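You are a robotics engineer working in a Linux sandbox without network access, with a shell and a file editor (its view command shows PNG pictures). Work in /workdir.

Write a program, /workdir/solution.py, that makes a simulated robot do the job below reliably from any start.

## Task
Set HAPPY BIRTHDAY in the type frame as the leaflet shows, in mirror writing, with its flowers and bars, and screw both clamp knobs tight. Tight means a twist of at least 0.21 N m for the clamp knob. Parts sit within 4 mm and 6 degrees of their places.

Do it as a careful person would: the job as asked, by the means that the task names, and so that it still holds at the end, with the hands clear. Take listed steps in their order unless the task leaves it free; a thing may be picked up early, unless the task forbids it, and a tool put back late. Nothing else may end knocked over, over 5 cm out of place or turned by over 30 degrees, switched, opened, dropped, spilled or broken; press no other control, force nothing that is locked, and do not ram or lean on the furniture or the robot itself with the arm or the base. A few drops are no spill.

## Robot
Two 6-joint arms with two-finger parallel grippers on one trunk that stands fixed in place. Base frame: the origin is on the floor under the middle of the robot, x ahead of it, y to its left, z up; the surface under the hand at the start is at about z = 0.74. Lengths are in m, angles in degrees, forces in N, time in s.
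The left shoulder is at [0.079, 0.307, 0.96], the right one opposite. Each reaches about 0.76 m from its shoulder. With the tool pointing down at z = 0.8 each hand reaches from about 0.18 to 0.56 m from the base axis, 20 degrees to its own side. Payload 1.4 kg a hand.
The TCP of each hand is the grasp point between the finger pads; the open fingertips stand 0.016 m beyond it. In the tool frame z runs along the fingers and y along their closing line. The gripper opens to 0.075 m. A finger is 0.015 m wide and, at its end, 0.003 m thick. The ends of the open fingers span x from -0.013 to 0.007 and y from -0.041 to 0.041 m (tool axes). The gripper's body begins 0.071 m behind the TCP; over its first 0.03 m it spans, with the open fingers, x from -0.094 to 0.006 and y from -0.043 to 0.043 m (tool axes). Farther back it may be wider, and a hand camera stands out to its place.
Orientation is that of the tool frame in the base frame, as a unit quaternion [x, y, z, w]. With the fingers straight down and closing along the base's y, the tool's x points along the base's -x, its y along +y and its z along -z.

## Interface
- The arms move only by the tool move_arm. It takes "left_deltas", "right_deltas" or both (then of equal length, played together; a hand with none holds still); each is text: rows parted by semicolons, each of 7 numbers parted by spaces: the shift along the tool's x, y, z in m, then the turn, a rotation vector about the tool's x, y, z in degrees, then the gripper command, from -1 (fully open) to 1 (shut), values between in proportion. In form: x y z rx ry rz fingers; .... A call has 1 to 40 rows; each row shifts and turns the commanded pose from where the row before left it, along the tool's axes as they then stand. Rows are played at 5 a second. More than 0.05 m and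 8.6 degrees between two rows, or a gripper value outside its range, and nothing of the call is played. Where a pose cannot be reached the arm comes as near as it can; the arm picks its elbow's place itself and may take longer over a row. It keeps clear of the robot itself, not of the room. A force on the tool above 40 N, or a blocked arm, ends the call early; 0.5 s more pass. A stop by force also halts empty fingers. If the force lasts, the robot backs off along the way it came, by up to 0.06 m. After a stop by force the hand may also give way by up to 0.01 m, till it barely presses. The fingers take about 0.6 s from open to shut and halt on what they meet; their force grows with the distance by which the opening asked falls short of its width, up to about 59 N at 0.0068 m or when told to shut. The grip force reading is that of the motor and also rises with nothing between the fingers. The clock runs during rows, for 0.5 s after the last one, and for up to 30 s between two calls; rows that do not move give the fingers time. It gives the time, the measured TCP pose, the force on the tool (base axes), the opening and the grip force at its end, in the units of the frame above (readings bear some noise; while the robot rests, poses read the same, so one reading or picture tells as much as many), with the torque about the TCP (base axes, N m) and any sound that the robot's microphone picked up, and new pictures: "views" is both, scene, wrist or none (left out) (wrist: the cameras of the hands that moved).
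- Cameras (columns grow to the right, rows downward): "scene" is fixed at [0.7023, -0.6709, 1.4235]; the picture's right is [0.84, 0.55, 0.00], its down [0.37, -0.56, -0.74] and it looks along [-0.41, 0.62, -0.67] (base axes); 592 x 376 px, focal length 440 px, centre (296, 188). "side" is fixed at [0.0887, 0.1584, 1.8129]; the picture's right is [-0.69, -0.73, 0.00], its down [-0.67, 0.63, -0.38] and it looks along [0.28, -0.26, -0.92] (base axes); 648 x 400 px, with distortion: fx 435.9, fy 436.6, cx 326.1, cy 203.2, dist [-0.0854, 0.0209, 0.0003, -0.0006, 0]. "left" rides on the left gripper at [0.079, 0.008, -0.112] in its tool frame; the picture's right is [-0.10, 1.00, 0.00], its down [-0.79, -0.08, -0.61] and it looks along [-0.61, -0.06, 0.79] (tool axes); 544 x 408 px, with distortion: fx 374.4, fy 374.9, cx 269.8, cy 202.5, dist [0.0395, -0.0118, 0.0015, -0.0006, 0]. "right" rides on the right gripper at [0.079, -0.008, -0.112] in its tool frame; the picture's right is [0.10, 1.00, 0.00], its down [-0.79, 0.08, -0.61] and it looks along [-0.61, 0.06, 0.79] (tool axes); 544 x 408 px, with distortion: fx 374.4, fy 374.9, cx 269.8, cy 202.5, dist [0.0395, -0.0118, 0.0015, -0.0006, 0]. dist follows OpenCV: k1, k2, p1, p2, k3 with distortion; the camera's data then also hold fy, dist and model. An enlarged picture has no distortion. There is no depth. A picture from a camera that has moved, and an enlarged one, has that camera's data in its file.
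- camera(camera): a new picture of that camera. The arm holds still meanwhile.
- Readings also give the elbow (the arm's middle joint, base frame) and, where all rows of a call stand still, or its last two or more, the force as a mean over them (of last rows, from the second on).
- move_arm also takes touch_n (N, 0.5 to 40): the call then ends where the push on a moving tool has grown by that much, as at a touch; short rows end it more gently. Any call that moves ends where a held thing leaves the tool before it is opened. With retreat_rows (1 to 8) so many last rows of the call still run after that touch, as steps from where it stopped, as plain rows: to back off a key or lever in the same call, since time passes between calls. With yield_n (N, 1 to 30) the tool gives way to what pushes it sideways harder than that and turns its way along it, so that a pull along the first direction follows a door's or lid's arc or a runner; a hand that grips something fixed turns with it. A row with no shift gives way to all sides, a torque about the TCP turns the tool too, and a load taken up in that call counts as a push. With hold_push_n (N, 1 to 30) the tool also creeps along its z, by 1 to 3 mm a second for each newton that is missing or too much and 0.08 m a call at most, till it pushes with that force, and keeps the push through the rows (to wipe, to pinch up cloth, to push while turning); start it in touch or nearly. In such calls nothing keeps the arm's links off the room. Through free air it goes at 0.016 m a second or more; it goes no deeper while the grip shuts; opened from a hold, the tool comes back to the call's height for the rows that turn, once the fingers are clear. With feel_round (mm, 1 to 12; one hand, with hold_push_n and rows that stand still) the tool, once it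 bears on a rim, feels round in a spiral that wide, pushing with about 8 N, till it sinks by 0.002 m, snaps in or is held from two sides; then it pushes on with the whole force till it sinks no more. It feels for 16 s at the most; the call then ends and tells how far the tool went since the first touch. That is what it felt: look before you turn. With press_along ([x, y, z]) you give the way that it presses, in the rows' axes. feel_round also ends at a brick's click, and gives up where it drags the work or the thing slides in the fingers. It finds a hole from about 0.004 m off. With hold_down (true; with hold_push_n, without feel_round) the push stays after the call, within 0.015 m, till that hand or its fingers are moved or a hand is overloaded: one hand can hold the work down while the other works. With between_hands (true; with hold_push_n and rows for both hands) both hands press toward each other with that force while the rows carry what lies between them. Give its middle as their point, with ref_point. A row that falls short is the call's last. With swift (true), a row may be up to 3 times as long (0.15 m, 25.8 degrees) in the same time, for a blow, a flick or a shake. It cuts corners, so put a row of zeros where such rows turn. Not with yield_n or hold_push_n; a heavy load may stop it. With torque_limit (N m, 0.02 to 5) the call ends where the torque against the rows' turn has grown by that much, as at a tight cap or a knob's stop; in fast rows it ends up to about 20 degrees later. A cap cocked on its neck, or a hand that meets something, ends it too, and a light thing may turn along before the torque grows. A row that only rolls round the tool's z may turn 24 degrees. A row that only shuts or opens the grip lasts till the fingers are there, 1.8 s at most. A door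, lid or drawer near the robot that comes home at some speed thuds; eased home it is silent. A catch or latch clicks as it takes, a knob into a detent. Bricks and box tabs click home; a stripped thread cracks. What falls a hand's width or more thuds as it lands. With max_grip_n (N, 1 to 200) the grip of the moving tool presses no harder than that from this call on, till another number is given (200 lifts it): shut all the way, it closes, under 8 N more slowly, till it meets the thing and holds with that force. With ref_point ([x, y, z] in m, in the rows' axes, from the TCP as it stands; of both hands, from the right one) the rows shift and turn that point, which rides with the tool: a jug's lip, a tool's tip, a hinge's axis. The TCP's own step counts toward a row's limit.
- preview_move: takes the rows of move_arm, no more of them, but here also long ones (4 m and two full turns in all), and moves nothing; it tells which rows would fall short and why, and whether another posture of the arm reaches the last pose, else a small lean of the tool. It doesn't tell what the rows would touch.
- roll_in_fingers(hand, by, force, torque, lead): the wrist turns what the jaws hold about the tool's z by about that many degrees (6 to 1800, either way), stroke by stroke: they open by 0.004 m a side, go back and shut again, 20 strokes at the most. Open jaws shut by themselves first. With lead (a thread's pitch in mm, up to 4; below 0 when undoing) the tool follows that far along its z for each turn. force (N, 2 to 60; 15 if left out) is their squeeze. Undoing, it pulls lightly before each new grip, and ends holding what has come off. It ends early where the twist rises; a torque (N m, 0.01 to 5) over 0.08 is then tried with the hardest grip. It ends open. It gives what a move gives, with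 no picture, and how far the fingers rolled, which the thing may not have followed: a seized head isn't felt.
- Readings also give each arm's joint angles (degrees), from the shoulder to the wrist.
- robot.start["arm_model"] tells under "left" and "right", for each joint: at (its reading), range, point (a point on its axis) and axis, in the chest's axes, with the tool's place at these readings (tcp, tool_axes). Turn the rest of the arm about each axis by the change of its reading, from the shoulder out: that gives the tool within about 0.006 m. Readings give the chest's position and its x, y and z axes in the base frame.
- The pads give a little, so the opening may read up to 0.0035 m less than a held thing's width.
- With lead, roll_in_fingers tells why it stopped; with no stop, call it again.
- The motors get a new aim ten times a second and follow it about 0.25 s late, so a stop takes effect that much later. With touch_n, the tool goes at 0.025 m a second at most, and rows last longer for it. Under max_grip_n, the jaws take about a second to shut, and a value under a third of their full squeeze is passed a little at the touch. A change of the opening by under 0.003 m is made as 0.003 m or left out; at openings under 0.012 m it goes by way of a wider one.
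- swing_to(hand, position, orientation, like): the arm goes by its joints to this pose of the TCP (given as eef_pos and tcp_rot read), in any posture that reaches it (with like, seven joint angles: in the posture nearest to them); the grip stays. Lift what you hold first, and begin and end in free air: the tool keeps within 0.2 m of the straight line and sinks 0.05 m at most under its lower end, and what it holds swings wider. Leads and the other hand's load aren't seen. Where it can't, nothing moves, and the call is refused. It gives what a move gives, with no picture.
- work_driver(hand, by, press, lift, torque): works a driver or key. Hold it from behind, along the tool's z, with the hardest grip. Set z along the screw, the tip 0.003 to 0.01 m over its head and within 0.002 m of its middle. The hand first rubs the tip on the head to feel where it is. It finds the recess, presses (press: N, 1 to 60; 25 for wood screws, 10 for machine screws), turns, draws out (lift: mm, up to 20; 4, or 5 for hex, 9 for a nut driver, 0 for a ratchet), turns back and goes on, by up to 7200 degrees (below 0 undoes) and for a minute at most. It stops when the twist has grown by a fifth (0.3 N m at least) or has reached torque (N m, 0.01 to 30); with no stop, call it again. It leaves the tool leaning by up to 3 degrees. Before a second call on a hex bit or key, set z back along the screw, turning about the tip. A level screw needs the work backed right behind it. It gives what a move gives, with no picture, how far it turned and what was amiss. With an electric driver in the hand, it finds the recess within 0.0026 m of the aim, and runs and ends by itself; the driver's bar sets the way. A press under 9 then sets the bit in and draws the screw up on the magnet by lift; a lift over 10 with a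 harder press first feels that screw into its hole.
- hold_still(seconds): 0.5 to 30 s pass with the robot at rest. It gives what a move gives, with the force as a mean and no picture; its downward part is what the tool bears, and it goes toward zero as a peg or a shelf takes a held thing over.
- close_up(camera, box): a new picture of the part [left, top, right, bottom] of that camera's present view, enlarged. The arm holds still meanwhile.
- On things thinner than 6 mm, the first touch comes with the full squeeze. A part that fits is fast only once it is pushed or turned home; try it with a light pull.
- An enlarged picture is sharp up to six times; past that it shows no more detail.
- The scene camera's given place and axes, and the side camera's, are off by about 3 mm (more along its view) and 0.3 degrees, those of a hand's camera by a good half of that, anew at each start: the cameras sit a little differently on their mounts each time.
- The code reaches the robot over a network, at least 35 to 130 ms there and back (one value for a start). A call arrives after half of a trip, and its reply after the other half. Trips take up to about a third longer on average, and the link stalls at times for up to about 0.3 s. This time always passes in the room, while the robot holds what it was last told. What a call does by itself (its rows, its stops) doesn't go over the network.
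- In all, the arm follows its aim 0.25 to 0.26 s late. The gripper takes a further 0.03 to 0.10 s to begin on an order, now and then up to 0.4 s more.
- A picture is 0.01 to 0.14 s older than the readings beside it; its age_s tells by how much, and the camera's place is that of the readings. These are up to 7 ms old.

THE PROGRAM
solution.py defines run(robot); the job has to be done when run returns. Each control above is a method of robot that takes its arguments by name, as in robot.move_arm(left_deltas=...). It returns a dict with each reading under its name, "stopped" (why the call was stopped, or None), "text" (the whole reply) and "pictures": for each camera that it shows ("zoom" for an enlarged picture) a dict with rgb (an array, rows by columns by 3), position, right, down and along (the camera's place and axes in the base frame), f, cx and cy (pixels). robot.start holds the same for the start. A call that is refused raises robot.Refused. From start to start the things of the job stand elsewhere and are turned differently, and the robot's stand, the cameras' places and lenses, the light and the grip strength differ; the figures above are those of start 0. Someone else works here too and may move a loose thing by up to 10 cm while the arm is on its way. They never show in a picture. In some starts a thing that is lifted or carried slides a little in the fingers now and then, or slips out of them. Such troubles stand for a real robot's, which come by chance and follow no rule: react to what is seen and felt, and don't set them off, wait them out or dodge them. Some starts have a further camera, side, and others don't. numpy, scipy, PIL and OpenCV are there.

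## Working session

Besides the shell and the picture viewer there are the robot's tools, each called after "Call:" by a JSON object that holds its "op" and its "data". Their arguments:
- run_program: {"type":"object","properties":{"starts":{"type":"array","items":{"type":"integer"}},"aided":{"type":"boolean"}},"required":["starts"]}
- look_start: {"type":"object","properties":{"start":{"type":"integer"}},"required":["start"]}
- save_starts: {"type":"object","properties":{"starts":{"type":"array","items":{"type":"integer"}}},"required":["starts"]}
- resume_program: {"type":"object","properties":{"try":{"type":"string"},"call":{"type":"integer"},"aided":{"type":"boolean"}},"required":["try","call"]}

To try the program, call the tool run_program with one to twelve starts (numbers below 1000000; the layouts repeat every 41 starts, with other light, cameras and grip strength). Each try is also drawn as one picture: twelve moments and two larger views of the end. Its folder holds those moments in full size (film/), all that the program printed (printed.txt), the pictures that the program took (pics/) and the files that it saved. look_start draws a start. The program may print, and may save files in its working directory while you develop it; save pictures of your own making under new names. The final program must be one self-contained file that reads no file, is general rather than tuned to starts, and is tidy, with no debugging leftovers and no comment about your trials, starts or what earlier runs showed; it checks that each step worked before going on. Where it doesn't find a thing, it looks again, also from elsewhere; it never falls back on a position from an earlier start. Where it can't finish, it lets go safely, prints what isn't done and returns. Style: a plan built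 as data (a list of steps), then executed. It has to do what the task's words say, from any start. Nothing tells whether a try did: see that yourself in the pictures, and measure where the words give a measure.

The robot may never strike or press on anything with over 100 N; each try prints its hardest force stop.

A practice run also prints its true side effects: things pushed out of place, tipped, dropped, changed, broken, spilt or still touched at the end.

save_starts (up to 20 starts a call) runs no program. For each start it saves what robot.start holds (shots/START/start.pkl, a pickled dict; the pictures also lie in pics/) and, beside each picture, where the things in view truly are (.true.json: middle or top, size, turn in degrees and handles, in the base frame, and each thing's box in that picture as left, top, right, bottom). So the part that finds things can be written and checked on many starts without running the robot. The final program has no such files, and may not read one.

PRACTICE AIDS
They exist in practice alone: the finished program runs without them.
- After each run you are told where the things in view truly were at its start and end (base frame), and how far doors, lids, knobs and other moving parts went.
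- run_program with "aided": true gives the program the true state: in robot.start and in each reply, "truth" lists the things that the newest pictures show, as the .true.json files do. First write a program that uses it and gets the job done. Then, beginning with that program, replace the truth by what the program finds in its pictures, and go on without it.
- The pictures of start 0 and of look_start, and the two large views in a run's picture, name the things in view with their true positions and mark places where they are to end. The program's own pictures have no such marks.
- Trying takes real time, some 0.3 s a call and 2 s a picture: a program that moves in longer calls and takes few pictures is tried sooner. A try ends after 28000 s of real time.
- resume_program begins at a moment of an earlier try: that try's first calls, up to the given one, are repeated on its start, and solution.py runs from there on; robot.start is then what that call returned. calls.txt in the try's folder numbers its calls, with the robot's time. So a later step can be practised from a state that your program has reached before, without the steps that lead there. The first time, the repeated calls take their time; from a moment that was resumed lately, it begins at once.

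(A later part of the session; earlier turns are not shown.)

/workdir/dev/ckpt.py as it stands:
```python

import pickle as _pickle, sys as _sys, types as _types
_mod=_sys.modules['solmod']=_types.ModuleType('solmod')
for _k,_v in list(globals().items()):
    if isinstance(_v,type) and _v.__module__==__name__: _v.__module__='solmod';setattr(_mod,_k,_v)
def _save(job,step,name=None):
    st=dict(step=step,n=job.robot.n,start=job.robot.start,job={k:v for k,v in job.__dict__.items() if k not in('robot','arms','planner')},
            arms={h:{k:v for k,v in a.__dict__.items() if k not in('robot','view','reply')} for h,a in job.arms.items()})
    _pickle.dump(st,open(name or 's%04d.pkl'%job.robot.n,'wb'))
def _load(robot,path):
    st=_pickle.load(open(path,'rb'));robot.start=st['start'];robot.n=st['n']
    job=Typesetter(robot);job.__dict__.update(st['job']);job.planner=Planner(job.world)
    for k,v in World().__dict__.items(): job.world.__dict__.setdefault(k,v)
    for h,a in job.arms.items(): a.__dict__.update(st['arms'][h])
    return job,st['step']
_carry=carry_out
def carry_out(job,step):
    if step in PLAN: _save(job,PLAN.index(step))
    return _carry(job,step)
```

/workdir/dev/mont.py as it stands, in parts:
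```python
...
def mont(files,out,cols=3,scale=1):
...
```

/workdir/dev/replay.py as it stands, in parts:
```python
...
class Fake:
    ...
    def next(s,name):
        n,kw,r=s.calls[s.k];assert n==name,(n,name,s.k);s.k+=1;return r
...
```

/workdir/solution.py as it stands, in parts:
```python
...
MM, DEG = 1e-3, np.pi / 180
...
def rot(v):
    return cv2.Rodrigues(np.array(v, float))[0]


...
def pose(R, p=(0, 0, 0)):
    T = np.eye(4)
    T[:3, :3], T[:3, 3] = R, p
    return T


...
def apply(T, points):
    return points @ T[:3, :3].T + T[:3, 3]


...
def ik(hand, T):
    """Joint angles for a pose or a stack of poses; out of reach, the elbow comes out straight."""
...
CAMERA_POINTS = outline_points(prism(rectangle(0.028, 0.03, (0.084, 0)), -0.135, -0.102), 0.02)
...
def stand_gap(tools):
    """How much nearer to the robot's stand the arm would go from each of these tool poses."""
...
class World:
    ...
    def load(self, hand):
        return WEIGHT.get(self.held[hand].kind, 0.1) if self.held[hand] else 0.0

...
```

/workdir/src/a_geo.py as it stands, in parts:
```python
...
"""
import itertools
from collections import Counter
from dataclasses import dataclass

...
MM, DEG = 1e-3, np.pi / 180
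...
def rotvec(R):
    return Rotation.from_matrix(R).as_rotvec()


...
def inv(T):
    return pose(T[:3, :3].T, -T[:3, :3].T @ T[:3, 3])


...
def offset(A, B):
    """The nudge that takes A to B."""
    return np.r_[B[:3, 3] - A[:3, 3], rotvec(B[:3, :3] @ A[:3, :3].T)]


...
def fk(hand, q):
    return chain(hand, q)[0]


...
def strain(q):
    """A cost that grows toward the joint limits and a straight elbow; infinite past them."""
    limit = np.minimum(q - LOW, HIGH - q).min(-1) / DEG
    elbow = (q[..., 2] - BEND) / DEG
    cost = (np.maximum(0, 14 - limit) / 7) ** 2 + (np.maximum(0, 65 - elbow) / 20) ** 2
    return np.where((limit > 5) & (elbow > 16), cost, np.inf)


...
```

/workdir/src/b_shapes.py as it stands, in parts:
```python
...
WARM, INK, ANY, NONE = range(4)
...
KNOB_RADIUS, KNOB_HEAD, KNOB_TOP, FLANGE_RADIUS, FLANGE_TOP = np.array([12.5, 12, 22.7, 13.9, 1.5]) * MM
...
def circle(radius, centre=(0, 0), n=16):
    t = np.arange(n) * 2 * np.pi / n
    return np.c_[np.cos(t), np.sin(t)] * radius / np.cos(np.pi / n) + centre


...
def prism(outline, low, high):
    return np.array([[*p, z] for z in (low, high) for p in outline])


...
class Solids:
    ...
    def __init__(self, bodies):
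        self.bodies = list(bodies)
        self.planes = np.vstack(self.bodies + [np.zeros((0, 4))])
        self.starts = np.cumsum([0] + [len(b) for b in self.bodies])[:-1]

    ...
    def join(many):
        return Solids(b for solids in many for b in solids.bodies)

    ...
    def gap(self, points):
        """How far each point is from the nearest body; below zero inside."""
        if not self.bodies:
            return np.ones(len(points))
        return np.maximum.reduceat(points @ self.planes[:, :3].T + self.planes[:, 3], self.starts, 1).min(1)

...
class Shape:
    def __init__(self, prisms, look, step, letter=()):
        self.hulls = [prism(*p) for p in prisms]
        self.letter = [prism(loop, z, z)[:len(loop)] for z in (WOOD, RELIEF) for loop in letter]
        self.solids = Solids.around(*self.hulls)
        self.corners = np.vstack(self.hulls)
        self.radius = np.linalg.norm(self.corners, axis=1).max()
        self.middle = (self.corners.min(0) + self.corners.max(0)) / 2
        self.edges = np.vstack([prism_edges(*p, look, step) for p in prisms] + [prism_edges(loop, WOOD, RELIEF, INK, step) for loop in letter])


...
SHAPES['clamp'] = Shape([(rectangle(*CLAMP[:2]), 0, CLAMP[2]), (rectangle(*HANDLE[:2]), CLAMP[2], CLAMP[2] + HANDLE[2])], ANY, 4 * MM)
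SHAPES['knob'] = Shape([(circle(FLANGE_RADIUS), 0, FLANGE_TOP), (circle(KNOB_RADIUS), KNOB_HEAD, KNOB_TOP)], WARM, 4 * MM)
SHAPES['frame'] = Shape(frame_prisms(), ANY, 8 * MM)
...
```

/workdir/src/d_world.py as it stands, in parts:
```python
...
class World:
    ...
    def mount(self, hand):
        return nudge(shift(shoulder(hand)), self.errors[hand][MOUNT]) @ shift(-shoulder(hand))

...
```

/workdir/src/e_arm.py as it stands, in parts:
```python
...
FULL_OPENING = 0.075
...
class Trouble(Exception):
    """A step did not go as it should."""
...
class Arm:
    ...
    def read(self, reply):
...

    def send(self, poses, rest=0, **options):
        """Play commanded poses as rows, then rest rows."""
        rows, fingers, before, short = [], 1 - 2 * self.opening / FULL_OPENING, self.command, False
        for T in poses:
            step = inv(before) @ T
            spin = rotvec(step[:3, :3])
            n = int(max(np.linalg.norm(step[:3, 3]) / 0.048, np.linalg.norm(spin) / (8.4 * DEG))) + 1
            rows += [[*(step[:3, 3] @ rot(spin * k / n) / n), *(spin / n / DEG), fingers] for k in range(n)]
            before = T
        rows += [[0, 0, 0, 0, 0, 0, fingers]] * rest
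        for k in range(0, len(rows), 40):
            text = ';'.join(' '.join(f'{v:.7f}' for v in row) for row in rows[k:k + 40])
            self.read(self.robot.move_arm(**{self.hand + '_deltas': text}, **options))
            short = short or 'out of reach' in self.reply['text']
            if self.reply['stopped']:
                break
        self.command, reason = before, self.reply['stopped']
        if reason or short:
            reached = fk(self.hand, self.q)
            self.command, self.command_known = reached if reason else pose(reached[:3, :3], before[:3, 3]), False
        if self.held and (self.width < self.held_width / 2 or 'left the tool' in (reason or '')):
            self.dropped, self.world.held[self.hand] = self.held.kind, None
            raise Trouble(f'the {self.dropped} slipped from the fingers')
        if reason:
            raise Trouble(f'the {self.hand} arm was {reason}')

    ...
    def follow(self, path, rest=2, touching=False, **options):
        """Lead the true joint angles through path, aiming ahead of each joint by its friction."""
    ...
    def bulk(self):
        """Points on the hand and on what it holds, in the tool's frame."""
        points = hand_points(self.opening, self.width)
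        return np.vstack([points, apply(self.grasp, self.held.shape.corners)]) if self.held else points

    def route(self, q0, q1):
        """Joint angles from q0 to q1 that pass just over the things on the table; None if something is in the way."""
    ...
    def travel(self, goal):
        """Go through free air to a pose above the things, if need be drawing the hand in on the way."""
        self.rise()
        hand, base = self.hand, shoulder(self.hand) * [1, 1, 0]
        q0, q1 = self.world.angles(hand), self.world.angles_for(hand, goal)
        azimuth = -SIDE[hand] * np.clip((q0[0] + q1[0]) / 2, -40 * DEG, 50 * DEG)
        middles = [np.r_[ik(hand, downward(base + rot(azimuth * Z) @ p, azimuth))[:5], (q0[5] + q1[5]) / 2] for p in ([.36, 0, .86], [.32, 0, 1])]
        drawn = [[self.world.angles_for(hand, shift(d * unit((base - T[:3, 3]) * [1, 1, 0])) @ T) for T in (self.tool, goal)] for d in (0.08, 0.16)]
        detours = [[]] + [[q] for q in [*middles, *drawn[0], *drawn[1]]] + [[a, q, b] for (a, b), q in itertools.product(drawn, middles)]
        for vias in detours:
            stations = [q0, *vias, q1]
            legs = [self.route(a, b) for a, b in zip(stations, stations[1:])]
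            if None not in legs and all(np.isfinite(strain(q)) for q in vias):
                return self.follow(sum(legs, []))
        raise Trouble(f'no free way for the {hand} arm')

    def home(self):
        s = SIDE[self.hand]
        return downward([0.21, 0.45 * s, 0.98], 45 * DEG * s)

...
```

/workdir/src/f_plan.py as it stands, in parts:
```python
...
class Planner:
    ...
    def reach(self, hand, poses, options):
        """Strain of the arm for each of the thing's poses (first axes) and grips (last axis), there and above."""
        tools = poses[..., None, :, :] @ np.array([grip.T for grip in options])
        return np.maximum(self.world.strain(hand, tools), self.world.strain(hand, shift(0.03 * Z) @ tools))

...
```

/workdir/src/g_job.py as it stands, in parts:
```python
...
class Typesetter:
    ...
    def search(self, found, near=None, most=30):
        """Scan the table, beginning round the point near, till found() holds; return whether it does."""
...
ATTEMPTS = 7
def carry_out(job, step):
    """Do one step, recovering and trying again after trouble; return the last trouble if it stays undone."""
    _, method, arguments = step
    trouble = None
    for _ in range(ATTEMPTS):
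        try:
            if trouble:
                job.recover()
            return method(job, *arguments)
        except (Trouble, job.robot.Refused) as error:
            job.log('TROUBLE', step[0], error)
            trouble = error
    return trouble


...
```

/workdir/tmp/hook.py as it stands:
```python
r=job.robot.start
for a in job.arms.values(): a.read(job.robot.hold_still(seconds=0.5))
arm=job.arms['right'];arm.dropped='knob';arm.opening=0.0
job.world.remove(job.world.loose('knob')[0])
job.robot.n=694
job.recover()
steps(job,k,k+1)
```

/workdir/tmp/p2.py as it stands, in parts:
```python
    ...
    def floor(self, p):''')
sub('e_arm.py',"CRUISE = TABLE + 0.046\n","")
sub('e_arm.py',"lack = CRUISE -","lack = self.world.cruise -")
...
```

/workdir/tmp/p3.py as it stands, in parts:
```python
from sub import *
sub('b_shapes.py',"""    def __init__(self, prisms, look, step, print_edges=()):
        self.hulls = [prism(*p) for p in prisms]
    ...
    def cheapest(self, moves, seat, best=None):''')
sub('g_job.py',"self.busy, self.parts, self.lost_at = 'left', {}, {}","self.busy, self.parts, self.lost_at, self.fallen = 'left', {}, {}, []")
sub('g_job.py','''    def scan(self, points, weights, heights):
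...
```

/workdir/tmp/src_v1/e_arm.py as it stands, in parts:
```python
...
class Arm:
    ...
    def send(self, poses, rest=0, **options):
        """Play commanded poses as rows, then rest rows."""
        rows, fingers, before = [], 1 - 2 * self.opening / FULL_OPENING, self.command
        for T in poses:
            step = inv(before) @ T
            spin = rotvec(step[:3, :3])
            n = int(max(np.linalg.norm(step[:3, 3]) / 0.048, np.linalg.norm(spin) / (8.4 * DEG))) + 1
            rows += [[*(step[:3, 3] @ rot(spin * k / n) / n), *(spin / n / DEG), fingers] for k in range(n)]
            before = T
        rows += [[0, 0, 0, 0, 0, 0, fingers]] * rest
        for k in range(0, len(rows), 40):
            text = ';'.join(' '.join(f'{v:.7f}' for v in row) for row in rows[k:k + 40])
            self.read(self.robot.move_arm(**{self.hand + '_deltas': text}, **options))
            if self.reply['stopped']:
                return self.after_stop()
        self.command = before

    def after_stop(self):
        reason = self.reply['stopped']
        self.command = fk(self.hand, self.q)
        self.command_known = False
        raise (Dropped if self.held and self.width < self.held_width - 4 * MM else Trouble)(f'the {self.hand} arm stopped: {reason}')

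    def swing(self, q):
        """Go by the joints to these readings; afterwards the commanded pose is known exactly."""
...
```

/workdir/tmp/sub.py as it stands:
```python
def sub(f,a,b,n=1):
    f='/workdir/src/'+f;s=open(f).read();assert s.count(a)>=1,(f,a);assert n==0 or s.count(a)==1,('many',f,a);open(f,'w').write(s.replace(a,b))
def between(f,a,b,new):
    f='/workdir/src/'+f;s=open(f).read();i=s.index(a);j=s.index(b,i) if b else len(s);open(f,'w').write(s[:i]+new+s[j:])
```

View /workdir/tmp/a.png

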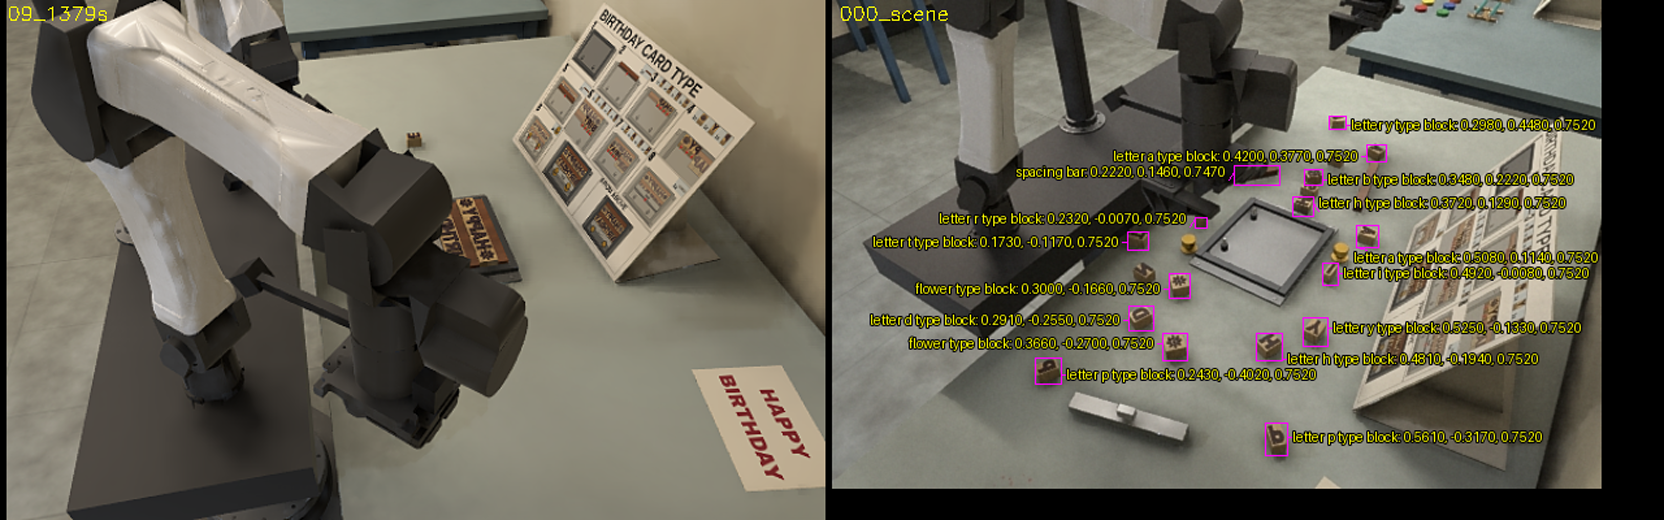

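```bash
cd /workdir; cat > tmp/q2.py <<'E'
import pickle,sys,numpy as np
sys.path.insert(0,'/workdir')
from solution import *
np.set_printoptions(precision=3,suppress=True,linewidth=200)
f=open('runs/022_start6/log.pkl','rb');pickle.load(f);L=[]
while True:
    try:L.append(pickle.load(f))
    except EOFError:break
r=L[38][2];T=pose(Rotation.from_quat(r['left_tcp_rot']).as_matrix(),r['left_eef_pos'])
for k,row in enumerate(L[40][1]['left_deltas'].split(';')):
    v=np.array(row.split(),float);T=T@pose(rot(v[3:6]*DEG),v[:3])
    print(k+1,T[:3,3],T[:3,2],T[:3,0],stand_gap(T).round(3),apply(T,np.array([.084,0,-.12])),ik('left',T)/DEG)
r=L[40][2];T=pose(Rotation.from_quat(r['left_tcp_rot']).as_matrix(),r['left_eef_pos'])
print(stand_gap(T),apply(T,CAMERA_POINTS).min(0),apply(T,CAMERA_POINTS).max(0))
print(L[40][2]['text'][-400:])
E
python3 tmp/q2.py
```

```text
1 [0.277 0.089 0.858] [-0.131  0.252 -0.959] [-0.215  0.937  0.276] 0.057 [0.275 0.137 0.996] [ 49.854  35.575  91.119  69.424  93.571 -26.159]
2 [0.274 0.09  0.858] [-0.113  0.256 -0.96 ] [-0.261  0.925  0.277] 0.053 [0.266 0.137 0.996] [ 50.141  34.773  92.466  68.426  94.428 -23.164]
3 [0.269 0.093 0.857] [-0.088  0.27  -0.959] [-0.349  0.893  0.284] 0.047 [0.25  0.136 0.996] [ 50.601  33.621  94.554  67.253  95.904 -17.387]
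4 [0.262 0.097 0.857] [-0.057  0.286 -0.957] [-0.456  0.845  0.28 ] 0.041 [0.23  0.134 0.995] [ 51.174  32.145  97.132  65.856  97.75  -10.167]
5 [0.255 0.101 0.856] [-0.025  0.302 -0.953] [-0.557  0.788  0.264] 0.035 [0.211 0.131 0.993] [51.746 30.632 99.683 64.525 99.596 -2.949]
6 [0.249 0.105 0.855] [ 0.007  0.316 -0.949] [-0.65   0.722  0.236] 0.03 [0.193 0.127 0.989] [ 52.316  29.085 102.21   63.251 101.443   4.267]
7 [0.243 0.108 0.854] [ 0.039  0.33  -0.943] [-0.734  0.65   0.197] 0.026 [0.176 0.123 0.984] [ 52.885  27.51  104.722  62.022 103.29   11.481]
8 [0.237 0.111 0.853] [ 0.071  0.343 -0.937] [-0.808  0.57   0.147] 0.023 [0.161 0.118 0.977] [ 53.453  25.914 107.224  60.824 105.138  18.694]
9 [0.232 0.114 0.851] [ 0.104  0.355 -0.929] [-0.869  0.486  0.089] 0.019 [0.147 0.112 0.97 ] [ 54.021  24.306 109.724  59.64  106.986  25.906]
10 [0.228 0.117 0.849] [ 0.136  0.366 -0.921] [-0.917  0.398  0.022] 0.016 [0.135 0.107 0.961] [ 54.589  22.678 112.218  58.482 108.835  33.117]
11 [0.224 0.12  0.847] [ 0.169  0.376 -0.911] [-0.951  0.306 -0.05 ] 0.015 [0.124 0.101 0.953] [ 55.153  20.987 114.674  57.427 110.686  40.325]
12 [0.222 0.123 0.845] [ 0.201  0.385 -0.901] [-0.969  0.212 -0.126] 0.015 [0.116 0.094 0.943] [ 55.719  19.308 117.149  56.338 112.537  47.532]
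13 [0.219 0.126 0.843] [ 0.234  0.393 -0.889] [-0.972  0.117 -0.204] 0.011 [0.11  0.088 0.933] [ 56.287  17.66  119.654  55.191 114.389  54.742]
14 [0.218 0.129 0.84 ] [ 0.266  0.401 -0.877] [-0.959  0.021 -0.282] -0.001 [0.106 0.082 0.922] [ 56.858  16.059 122.198  53.957 116.241  61.953]
15 [0.217 0.132 0.837] [ 0.299  0.407 -0.863] [-0.931 -0.074 -0.357] -0.012 [0.103 0.077 0.911] [ 57.433  14.527 124.793  52.606 118.094  69.168]
16 [0.217 0.135 0.834] [ 0.331  0.413 -0.849] [-0.888 -0.168 -0.428] -0.023 [0.103 0.071 0.9  ] [ 58.012  13.084 127.444  51.111 119.948  76.388]
17 [0.218 0.138 0.83 ] [ 0.363  0.417 -0.833] [-0.831 -0.259 -0.492] -0.032 [0.105 0.066 0.889] [ 58.598  11.757 130.16   49.44  121.801  83.615]
18 [0.219 0.142 0.826] [ 0.394  0.421 -0.817] [-0.762 -0.347 -0.547] -0.025 [0.108 0.062 0.878] [ 59.19   10.575 132.942  47.561 123.655  90.85 ]
19 [0.221 0.145 0.821] [ 0.425  0.424 -0.8  ] [-0.681 -0.432 -0.591] -0.029 [0.113 0.058 0.867] [ 59.791   9.571 135.79   45.443 125.508  98.095]
20 [0.222 0.148 0.818] [ 0.445  0.426 -0.788] [-0.624 -0.484 -0.614] -0.033 [0.116 0.056 0.861] [ 60.18    9.041 137.647  43.946 126.694 102.739]
21 [0.223 0.149 0.817] [ 0.452  0.426 -0.784] [-0.602 -0.503 -0.621] -0.031 [0.118 0.055 0.859] [ 60.327   8.868 138.349  43.353 127.139 104.481]
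22 [0.232 0.144 0.816] [ 0.434  0.45  -0.78 ] [-0.617 -0.483 -0.622] -0.027 [0.128 0.049 0.858] [ 58.913  12.254 134.557  44.88  127.202 102.648]
23 [0.247 0.129 0.817] [ 0.433  0.45  -0.781] [-0.617 -0.483 -0.621] -0.018 [0.143 0.034 0.858] [ 57.776  15.652 129.779  45.4   127.343 101.224]
24 [0.266 0.111 0.816] [ 0.433  0.449 -0.782] [-0.618 -0.483 -0.62 ] 0.0 [0.162 0.017 0.858] [ 56.359  19.9   123.808  46.051 127.519  99.45 ]
25 [0.278 0.101 0.815] [ 0.432  0.449 -0.782] [-0.618 -0.484 -0.619] 0.013 [0.175 0.007 0.857] [ 55.455  22.674 120.014  46.389 127.631  98.32 ]
26 [0.283 0.097 0.815] [ 0.432  0.449 -0.782] [-0.619 -0.484 -0.619] 0.017 [0.179 0.003 0.856] [ 55.114  23.638 118.555  46.625 127.674  97.892]
27 [0.283 0.097 0.815] [ 0.432  0.449 -0.782] [-0.619 -0.484 -0.619] 0.017 [0.179 0.003 0.856] [ 55.114  23.638 118.555  46.625 127.674  97.892]
28 [0.283 0.097 0.815] [ 0.432  0.449 -0.782] [-0.619 -0.484 -0.619] 0.017 [0.179 0.003 0.856] [ 55.114  23.638 118.555  46.625 127.674  97.892]
-0.02693706291746367 [0.083 0.038 0.85 ] [0.132 0.087 0.899]
3, -0.03, -0.009]
right_contact_force: [1.4, -0.8, 0.4]
right_ft_torque: [0.0, -0.03, -0.01]
right_grip_width: 0.0
right_grip_force: 39.8
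right_joint angles: [-43.3, -4.1, 0.0, 108.4, 75.3, 93.6, -0.3]
right_elbow: [0.061, -0.301, 1.2231]
left joints allow a turn about the tool's z of: [70.0, 0.0]
chest position: [0.0001, 0.0, 0.9599]
chest axes: [[1.0, 0.0, 0.0], [0.0, 1.0, 0.0], [0.0, 0.0, 1.0]]
```

```bash
cd /workdir; cat > tmp/q3.py <<'E'
import cv2,glob,numpy as np,sys
sys.path.insert(0,'dev');from mont import mont
out=[]
for n in (699,701,703,706,726,728,730,732):
    im=cv2.imread('runs/022_start6/o%04d.jpg'%n).astype(int)
    m=((im[...,2]-im[...,0]>45)&(im[...,1]-im[...,0]>33)&(im[...,2]<1.45*im[...,1])&(im[...,2]>1.15*im[...,1])).astype(np.float32)
    m=cv2.GaussianBlur(m,(0,0),20);y,x=np.unravel_index(m.argmax(),m.shape)
    out.append(cv2.getRectSubPix(im.astype(np.uint8),(200,200),(float(x),float(y)))[...,::-1])
mont(out,'tmp/a.png',4,1.6)
E
python3 tmp/q3.py
```

```text
(no output)
```

View /workdir/tmp/a.png

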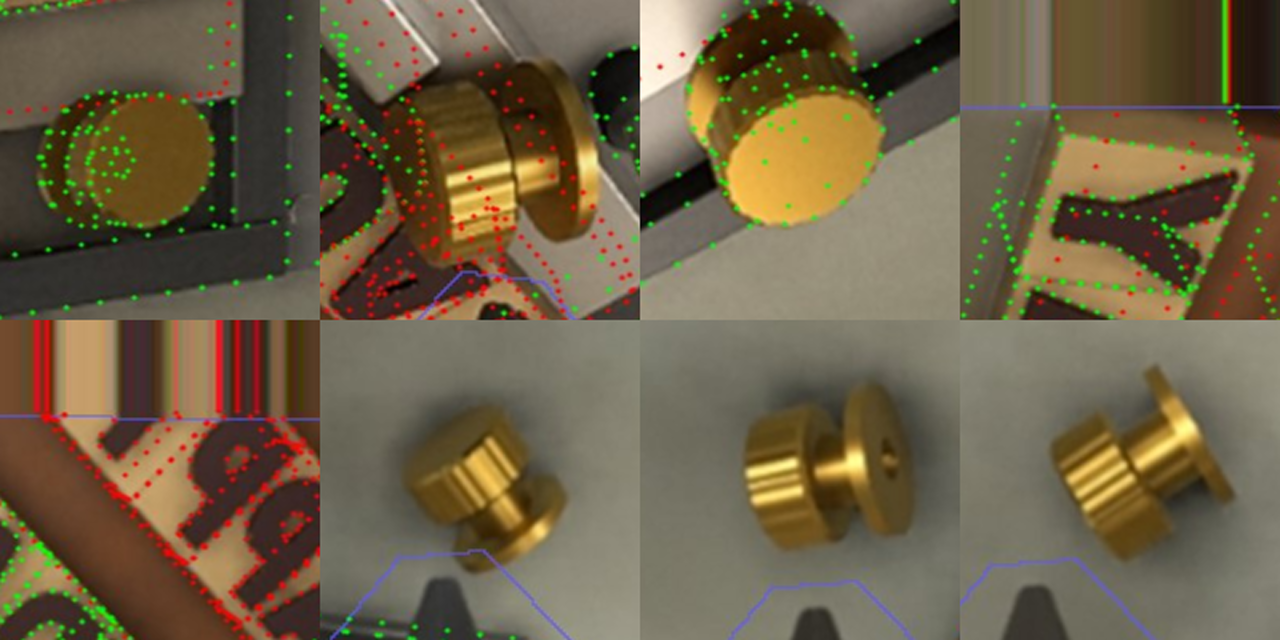

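```bash
cd /workdir/tmp; cat > e30.py <<'E'
from sub import *
sub('a_geo.py',"import itertools\n","import itertools\nimport re\n")
sub('b_shapes.py',"def __init__(self, prisms, look, step, letter=()):\n        self.hulls = [prism(*p) for p in prisms]","def __init__(self, prisms, look, step, letter=(), inner=()):\n        self.hulls = [prism(*p) for p in (*prisms, *inner)]")
sub('b_shapes.py',"(circle(KNOB_RADIUS), KNOB_HEAD, KNOB_TOP)], WARM, 4 * MM)","(circle(KNOB_RADIUS), KNOB_HEAD, KNOB_TOP)], WARM, 4 * MM,\n                       inner=[(circle(6.5 * MM, n=8), FLANGE_TOP, KNOB_HEAD)])")
between('e_arm.py',"    def send(self","        if self.held and (self.width",'''    def send(self, poses, rest=0, **options):
        """Play commanded poses as rows, then rest rows; a row that falls short is the last."""
        rows, fingers, before = [], 1 - 2 * self.opening / FULL_OPENING, self.command
        for T in poses:
            step = inv(before) @ T
            spin = rotvec(step[:3, :3])
            n = int(max(np.linalg.norm(step[:3, 3]) / 0.048, np.linalg.norm(spin) / (8.4 * DEG))) + 1
            rows += [[*(step[:3, 3] @ rot(spin * k / n) / n), *(spin / n / DEG), fingers] for k in range(n)]
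            before = T
        rows += [[0, 0, 0, 0, 0, 0, fingers]] * rest
        for k in range(0, len(rows), 40):
            text = ';'.join(' '.join(f'{v:.7f}' for v in row) for row in rows[k:k + 40])
            self.read(self.robot.move_arm(**{self.hand + '_deltas': text}, **options))
            reason, short = self.reply['stopped'], re.search(r'out of reach.*?row (\\d+)', self.reply['text'])
            for row in np.array(rows[k:k + (int(short[1]) if short else 40)]):
                self.command = self.command @ pose(rot(row[3:6] * DEG), row[:3])
            if reason or short:
                reached = fk(self.hand, self.q)
                self.command, self.command_known = reached if reason else pose(reached[:3, :3], self.command[:3, 3]), False
                break
''')
between('e_arm.py',"        for vias in detours:","        raise Trouble(f'no free way",'''        for vias in detours:
            poses = [self.world.mount(hand) @ fk(hand, q) for q in vias]
            if all(np.isfinite(self.world.strain(hand, T)) and self.world.easel.gap(apply(T, self.bulk())).min() > 0.012 for T in poses):
                legs = [self.route(a, b) for a, b in zip([q0, *vias], [*vias, q1])]
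                if None not in legs:
                    self.follow(sum(legs, []))
                    if np.linalg.norm(offset(self.tool, goal)[:3]) < 0.03:
                        return
                    break
''')
sub('g_job.py',"    trouble = None\n    for _ in range(ATTEMPTS):","    job.arms[job.busy].command_known, trouble = False, None\n    for _ in range(ATTEMPTS):")
E
python3 e30.py; cd ..; grep -h "out of reach" -r runs/0{1,2}*/out.txt | head -3; python3 - <<'E'
import pickle,glob,re,collections
for d in sorted(glob.glob('/workdir/runs/0*/log.pkl')):
    f=open(d,'rb');pickle.load(f);n=0
    while True:
        try:name,kw,r=pickle.load(f)
        except Exception:break
        n+=1
        t=r.get('text','')
        if 'out of reach' in t and name=='move_arm':
            rows=next(v for k,v in kw.items() if k.endswith('deltas')).count(';')+1
            print(d[14:-8],n,rows,re.search('out of reach.*',t)[0][45:160])
E
```

```text
018_start3 86 1 n: row 1 (row 1: the arm can't take that pose from this posture; short by 0.0 m and 3.0 degrees)
022_start6 41 28 n: row 19 (row 19: the arm would meet the robot's body; short by 0.006 m and 7.0 degrees)
022_start6 43 15 n: row 1 (row 1: the arm would meet the robot's body; short by 0.017 m and 0.0 degrees)
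022_start6 45 7 n: row 1 (row 1: the arm would meet the robot's body; short by 0.037 m and 0.0 degrees)
022_start6 46 8 n: row 1 (row 1: the arm would meet the robot's body; short by 0.037 m and 0.0 degrees)
022_start6 47 8 n: row 1 (row 1: the arm would meet the robot's body; short by 0.041 m and 0.0 degrees)
022_start6 48 8 n: row 1 (row 1: the arm would meet the robot's body; short by 0.041 m and 0.0 degrees)
```

```bash
cd /workdir/tmp; cat > e31.py <<'E'
from sub import *
sub('a_geo.py',"import re\n","")
between('e_arm.py',"        for k in range(0, len(rows), 40):","        if self.held and (self.width",'''        self.command = before
        for k in range(0, len(rows), 40):
            text = ';'.join(' '.join(f'{v:.7f}' for v in row) for row in rows[k:k + 40])
            self.read(self.robot.move_arm(**{self.hand + '_deltas': text}, **options))
            if self.reply['stopped'] or 'out of reach' in self.reply['text']:
                self.command, self.command_known = fk(self.hand, self.q), False
                break
        reason = self.reply['stopped']
''')
E
python3 e31.py; cd ..; sh dev/build.sh dev/rec.py dev/ckpt.py dev/full.py
```

```text
(no output)
```

Call:
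{"op": "run_program", "data": {"starts": [2,3,4,10]}}

```text
start 2: the program ran to its end; ended at 410 s after 262 calls; force stops 0; side effects: none; picture: runs/023_start2/film.png
truly, at the start (base frame, m): flower type block middle [0.442, -0.133, 0.752], turned 43.0 degrees; letter h type block middle [0.306, -0.03, 0.752], turned 94.0 degrees; letter a type block middle [0.305, 0.177, 0.752], turned -176.0 degrees; letter p type block middle [0.302, 0.118, 0.752], turned -26.0 degrees; letter p type block middle [0.589, -0.068, 0.752], turned -1.0 degrees; letter y type block middle [0.348, 0.092, 0.752], turned -79.0 degrees; flower type block middle [0.409, 0.383, 0.752], turned -73.0 degrees; letter b type block middle [0.372, 0.248, 0.752], turned 170.0 degrees; letter i type block middle [0.401, -0.061, 0.752], turned 24.0 degrees; letter r type block middle [0.249, 0.159, 0.752], turned 177.0 degrees; letter t type block middle [0.281, 0.03, 0.752], turned 114.0 degrees; letter h type block middle [0.412, 0.319, 0.752], turned 165.0 degrees; letter d type block middle [0.52, -0.169, 0.752], turned 163.0 degrees; letter a type block middle [0.608, 0.39, 0.752], turned -56.0 degrees; letter y type block middle [0.506, -0.091, 0.752], turned -24.0 degrees; spacing bar middle [0.516, 0.451, 0.747], turned -175.0 degrees
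truly, at the end (base frame, m): flower type block middle [0.45, -0.052, 0.752], turned 30.0 degrees; letter h type block middle [0.306, -0.03, 0.752], turned 94.0 degrees; letter a type block middle [0.305, 0.177, 0.752], turned -176.0 degrees; letter p type block middle [0.302, 0.118, 0.752], turned -26.0 degrees; letter p type block middle [0.589, -0.068, 0.752], turned -1.0 degrees; letter y type block middle [0.348, 0.092, 0.752], turned -79.0 degrees; flower type block middle [0.409, 0.383, 0.752], turned -73.0 degrees; letter b type block middle [0.372, 0.248, 0.752], turned 170.0 degrees; letter i type block middle [0.401, -0.061, 0.752], turned 24.0 degrees; letter r type block middle [0.249, 0.159, 0.752], turned 177.0 degrees; letter t type block middle [0.281, 0.03, 0.752], turned 114.0 degrees; letter h type block middle [0.412, 0.319, 0.752], turned 165.0 degrees; letter d type block middle [0.52, -0.169, 0.752], turned 163.0 degrees; letter a type block middle [0.608, 0.39, 0.752], turned -56.0 degrees; letter y type block middle [0.506, -0.091, 0.752], turned -24.0 degrees; spacing bar middle [0.516, 0.451, 0.747], turned -175.0 degrees
Stopped: the * does not go down into the frame. Not done: set * of *HAPPY*; set H of *HAPPY*; set A of *HAPPY*; set P of *HAPPY*; set P of *HAPPY*; set Y of *HAPPY*; set * of *HAPPY*; lay spacing bar 2; close up the first row; set B of BIRTHDAY; set I of BIRTHDAY; set R of BIRTHDAY; set T of BIRTHDAY; set H of BIRTHDAY; set D of BIRTHDAY; set A of BIRTHDAY; set Y of BIRTHDAY; close up the second row; lay the clamp bar; start knob 1 on its stud; screw knob 1 tight; start knob 2 on its stud; screw knob 2 tight; take the hands clear.
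375 s

start 3: the program ran to its end; ended at 549 s after 309 calls; force stops 0; side effects: none; picture: runs/023_start3/film.png
truly, at the start (base frame, m): flower type block middle [0.607, -0.024, 0.752], turned -151.0 degrees; letter h type block middle [0.476, -0.17, 0.752], turned 64.0 degrees; letter a type block middle [0.592, 0.03, 0.752], turned 91.0 degrees; letter p type block middle [0.671, -0.305, 0.752], turned 92.0 degrees; letter p type block middle [0.291, 0.18, 0.752], turned -69.0 degrees; letter y type block middle [0.319, 0.251, 0.752], turned -96.0 degrees; flower type block middle [0.509, 0.377, 0.752], turned 114.0 degrees; letter b type block middle [0.401, 0.151, 0.752], turned 175.0 degrees; letter i type block middle [0.489, -0.344, 0.752], turned 36.0 degrees; letter r type block middle [0.479, 0.222, 0.752], turned -70.0 degrees; letter t type block middle [0.479, -0.259, 0.752], turned 106.0 degrees; letter h type block middle [0.379, 0.285, 0.752], turned -165.0 degrees; letter d type block middle [0.602, -0.373, 0.752], turned -158.0 degrees; letter a type block middle [0.357, -0.121, 0.752], turned 132.0 degrees; letter y type block middle [0.324, -0.264, 0.752], turned 54.0 degrees; spacing bar middle [0.555, 0.227, 0.747], turned -89.0 degrees
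truly, at the end (base frame, m): flower type block middle [0.323, -0.043, 0.752], turned -118.0 degrees; letter h type block middle [0.476, -0.17, 0.752], turned 64.0 degrees; letter a type block middle [0.592, 0.03, 0.752], turned 91.0 degrees; letter p type block middle [0.671, -0.305, 0.752], turned 92.0 degrees; letter p type block middle [0.291, 0.18, 0.752], turned -69.0 degrees; letter y type block middle [0.319, 0.251, 0.752], turned -96.0 degrees; flower type block middle [0.346, 0.082, 0.752], turned 151.0 degrees; letter b type block middle [0.401, 0.151, 0.752], turned 175.0 degrees; letter i type block middle [0.489, -0.344, 0.752], turned 36.0 degrees; letter r type block middle [0.479, 0.222, 0.752], turned -70.0 degrees; letter t type block middle [0.479, -0.259, 0.752], turned 106.0 degrees; letter h type block middle [0.379, 0.285, 0.752], turned -165.0 degrees; letter d type block middle [0.602, -0.373, 0.752], turned -158.0 degrees; letter a type block middle [0.357, -0.121, 0.752], turned 132.0 degrees; letter y type block middle [0.324, -0.264, 0.752], turned 54.0 degrees; spacing bar middle [0.555, 0.227, 0.747], turned -89.0 degrees
Stopped: the * does not go down into the frame. Not done: set * of *HAPPY*; set H of *HAPPY*; set A of *HAPPY*; set P of *HAPPY*; set P of *HAPPY*; set Y of *HAPPY*; set * of *HAPPY*; lay spacing bar 2; close up the first row; set B of BIRTHDAY; set I of BIRTHDAY; set R of BIRTHDAY; set T of BIRTHDAY; set H of BIRTHDAY; set D of BIRTHDAY; set A of BIRTHDAY; set Y of BIRTHDAY; close up the second row; lay the clamp bar; start knob 1 on its stud; screw knob 1 tight; start knob 2 on its stud; screw knob 2 tight; take the hands clear.
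498 s

start 4: the program ran to its end; ended at 843 s after 475 calls; force stops 0; side effects: none; picture: runs/023_start4/film.png
truly, at the start (base frame, m): flower type block middle [0.441, -0.021, 0.752], turned -163.0 degrees; letter h type block middle [0.463, -0.363, 0.752], turned -78.0 degrees; letter a type block middle [0.545, 0.4, 0.752], turned 53.0 degrees; letter p type block middle [0.427, 0.145, 0.752], turned -14.0 degrees; letter p type block middle [0.44, -0.45, 0.752], turned 70.0 degrees; letter y type block middle [0.706, -0.012, 0.752], turned -177.0 degrees; flower type block middle [0.565, 0.324, 0.752], turned -157.0 degrees; letter b type block middle [0.545, 0.179, 0.752], turned -103.0 degrees; letter i type block middle [0.397, -0.064, 0.752], turned 169.0 degrees; letter r type block middle [0.708, 0.068, 0.752], turned -163.0 degrees; letter t type block middle [0.433, -0.28, 0.752], turned 61.0 degrees; letter h type block middle [0.383, 0.377, 0.752], turned 40.0 degrees; letter d type block middle [0.49, -0.294, 0.752], turned -20.0 degrees; letter a type block middle [0.412, 0.215, 0.752], turned 134.0 degrees; letter y type block middle [0.427, -0.142, 0.752], turned 80.0 degrees; spacing bar middle [0.632, 0.201, 0.747], turned -94.0 degrees
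truly, at the end (base frame, m): flower type block middle [0.441, -0.021, 0.752], turned -163.0 degrees; letter h type block middle [0.463, -0.363, 0.752], turned -78.0 degrees; letter a type block middle [0.545, 0.4, 0.752], turned 53.0 degrees; letter p type block middle [0.427, 0.145, 0.752], turned -14.0 degrees; letter p type block middle [0.44, -0.45, 0.752], turned 70.0 degrees; letter y type block middle [0.584, -0.196, 0.752], turned -112.0 degrees; flower type block middle [0.565, 0.324, 0.752], turned -157.0 degrees; letter b type block middle [0.545, 0.179, 0.752], turned -103.0 degrees; letter i type block middle [0.397, -0.064, 0.752], turned 169.0 degrees; letter r type block middle [0.509, 0.104, 0.752], turned 120.0 degrees; letter t type block middle [0.433, -0.28, 0.752], turned 61.0 degrees; letter h type block middle [0.383, 0.377, 0.752], turned 40.0 degrees; letter d type block middle [0.49, -0.294, 0.752], turned -20.0 degrees; letter a type block middle [0.412, 0.215, 0.752], turned 134.0 degrees; letter y type block middle [0.427, -0.142, 0.752], turned 80.0 degrees; spacing bar middle [0.615, -0.324, 0.747], turned -101.0 degrees
Stopped: the bar does not go down into the frame. Not done: lay spacing bar 1; set * of *HAPPY*; set H of *HAPPY*; set A of *HAPPY*; set P of *HAPPY*; set P of *HAPPY*; set Y of *HAPPY*; set * of *HAPPY*; lay spacing bar 2; close up the first row; set B of BIRTHDAY; set I of BIRTHDAY; set R of BIRTHDAY; set T of BIRTHDAY; set H of BIRTHDAY; set D of BIRTHDAY; set A of BIRTHDAY; set Y of BIRTHDAY; close up the second row; lay the clamp bar; start knob 1 on its stud; screw knob 1 tight; start knob 2 on its stud; screw knob 2 tight; take the hands clear.
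706 s

start 10: the program ran to its end; ended at 710 s after 380 calls; force stops 0; side effects: none; picture: runs/023_start10/film.png
truly, at the start (base frame, m): flower type block middle [0.381, -0.015, 0.752], turned -29.0 degrees; letter h type block middle [0.531, -0.376, 0.752], turned -72.0 degrees; letter a type block middle [0.582, 0.427, 0.752], turned 142.0 degrees; letter p type block middle [0.457, 0.213, 0.752], turned -172.0 degrees; letter p type block middle [0.433, -0.324, 0.752], turned 164.0 degrees; letter y type block middle [0.649, 0.389, 0.752], turned 166.0 degrees; flower type block middle [0.404, 0.066, 0.752], turned -125.0 degrees; letter b type block middle [0.486, 0.398, 0.752], turned 119.0 degrees; letter i type block middle [0.454, -0.111, 0.752], turned 42.0 degrees; letter r type block middle [0.719, -0.014, 0.752], turned 161.0 degrees; letter t type block middle [0.515, -0.23, 0.752], turned 161.0 degrees; letter h type block middle [0.534, 0.234, 0.752], turned -175.0 degrees; letter d type block middle [0.464, -0.395, 0.752], turned 122.0 degrees; letter a type block middle [0.452, 0.344, 0.752], turned -94.0 degrees; letter y type block middle [0.446, -0.266, 0.752], turned -114.0 degrees; spacing bar middle [0.614, 0.22, 0.747], turned -82.0 degrees
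truly, at the end (base frame, m): flower type block middle [0.381, -0.015, 0.752], turned -29.0 degrees; letter h type block middle [0.531, -0.376, 0.752], turned -72.0 degrees; letter a type block middle [0.582, 0.427, 0.752], turned 142.0 degrees; letter p type block middle [0.461, 0.221, 0.749], turned 156.0 degrees; letter p type block middle [0.433, -0.324, 0.752], turned 164.0 degrees; letter y type block middle [0.649, 0.389, 0.752], turned 166.0 degrees; flower type block middle [0.403, 0.061, 0.752], turned -134.0 degrees; letter b type block middle [0.486, 0.398, 0.752], turned 119.0 degrees; letter i type block middle [0.454, -0.111, 0.752], turned 42.0 degrees; letter r type block middle [0.572, -0.152, 0.752], turned 169.0 degrees; letter t type block middle [0.515, -0.23, 0.752], turned 161.0 degrees; letter h type block middle [0.534, 0.234, 0.752], turned -175.0 degrees; letter d type block middle [0.464, -0.395, 0.752], turned 122.0 degrees; letter a type block middle [0.452, 0.344, 0.752], turned -94.0 degrees; letter y type block middle [0.446, -0.266, 0.752], turned -114.0 degrees; spacing bar middle [0.631, 0.009, 0.761], turned 82.0 degrees
Stopped: the bar is out of reach. Not done: lay spacing bar 1; set * of *HAPPY*; set H of *HAPPY*; set A of *HAPPY*; set P of *HAPPY*; set P of *HAPPY*; set Y of *HAPPY*; set * of *HAPPY*; lay spacing bar 2; close up the first row; set B of BIRTHDAY; set I of BIRTHDAY; set R of BIRTHDAY; set T of BIRTHDAY; set H of BIRTHDAY; set D of BIRTHDAY; set A of BIRTHDAY; set Y of BIRTHDAY; close up the second row; lay the clamp bar; start knob 1 on its stud; screw knob 1 tight; start knob 2 on its stud; screw knob 2 tight; take the hands clear.
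579 s
```

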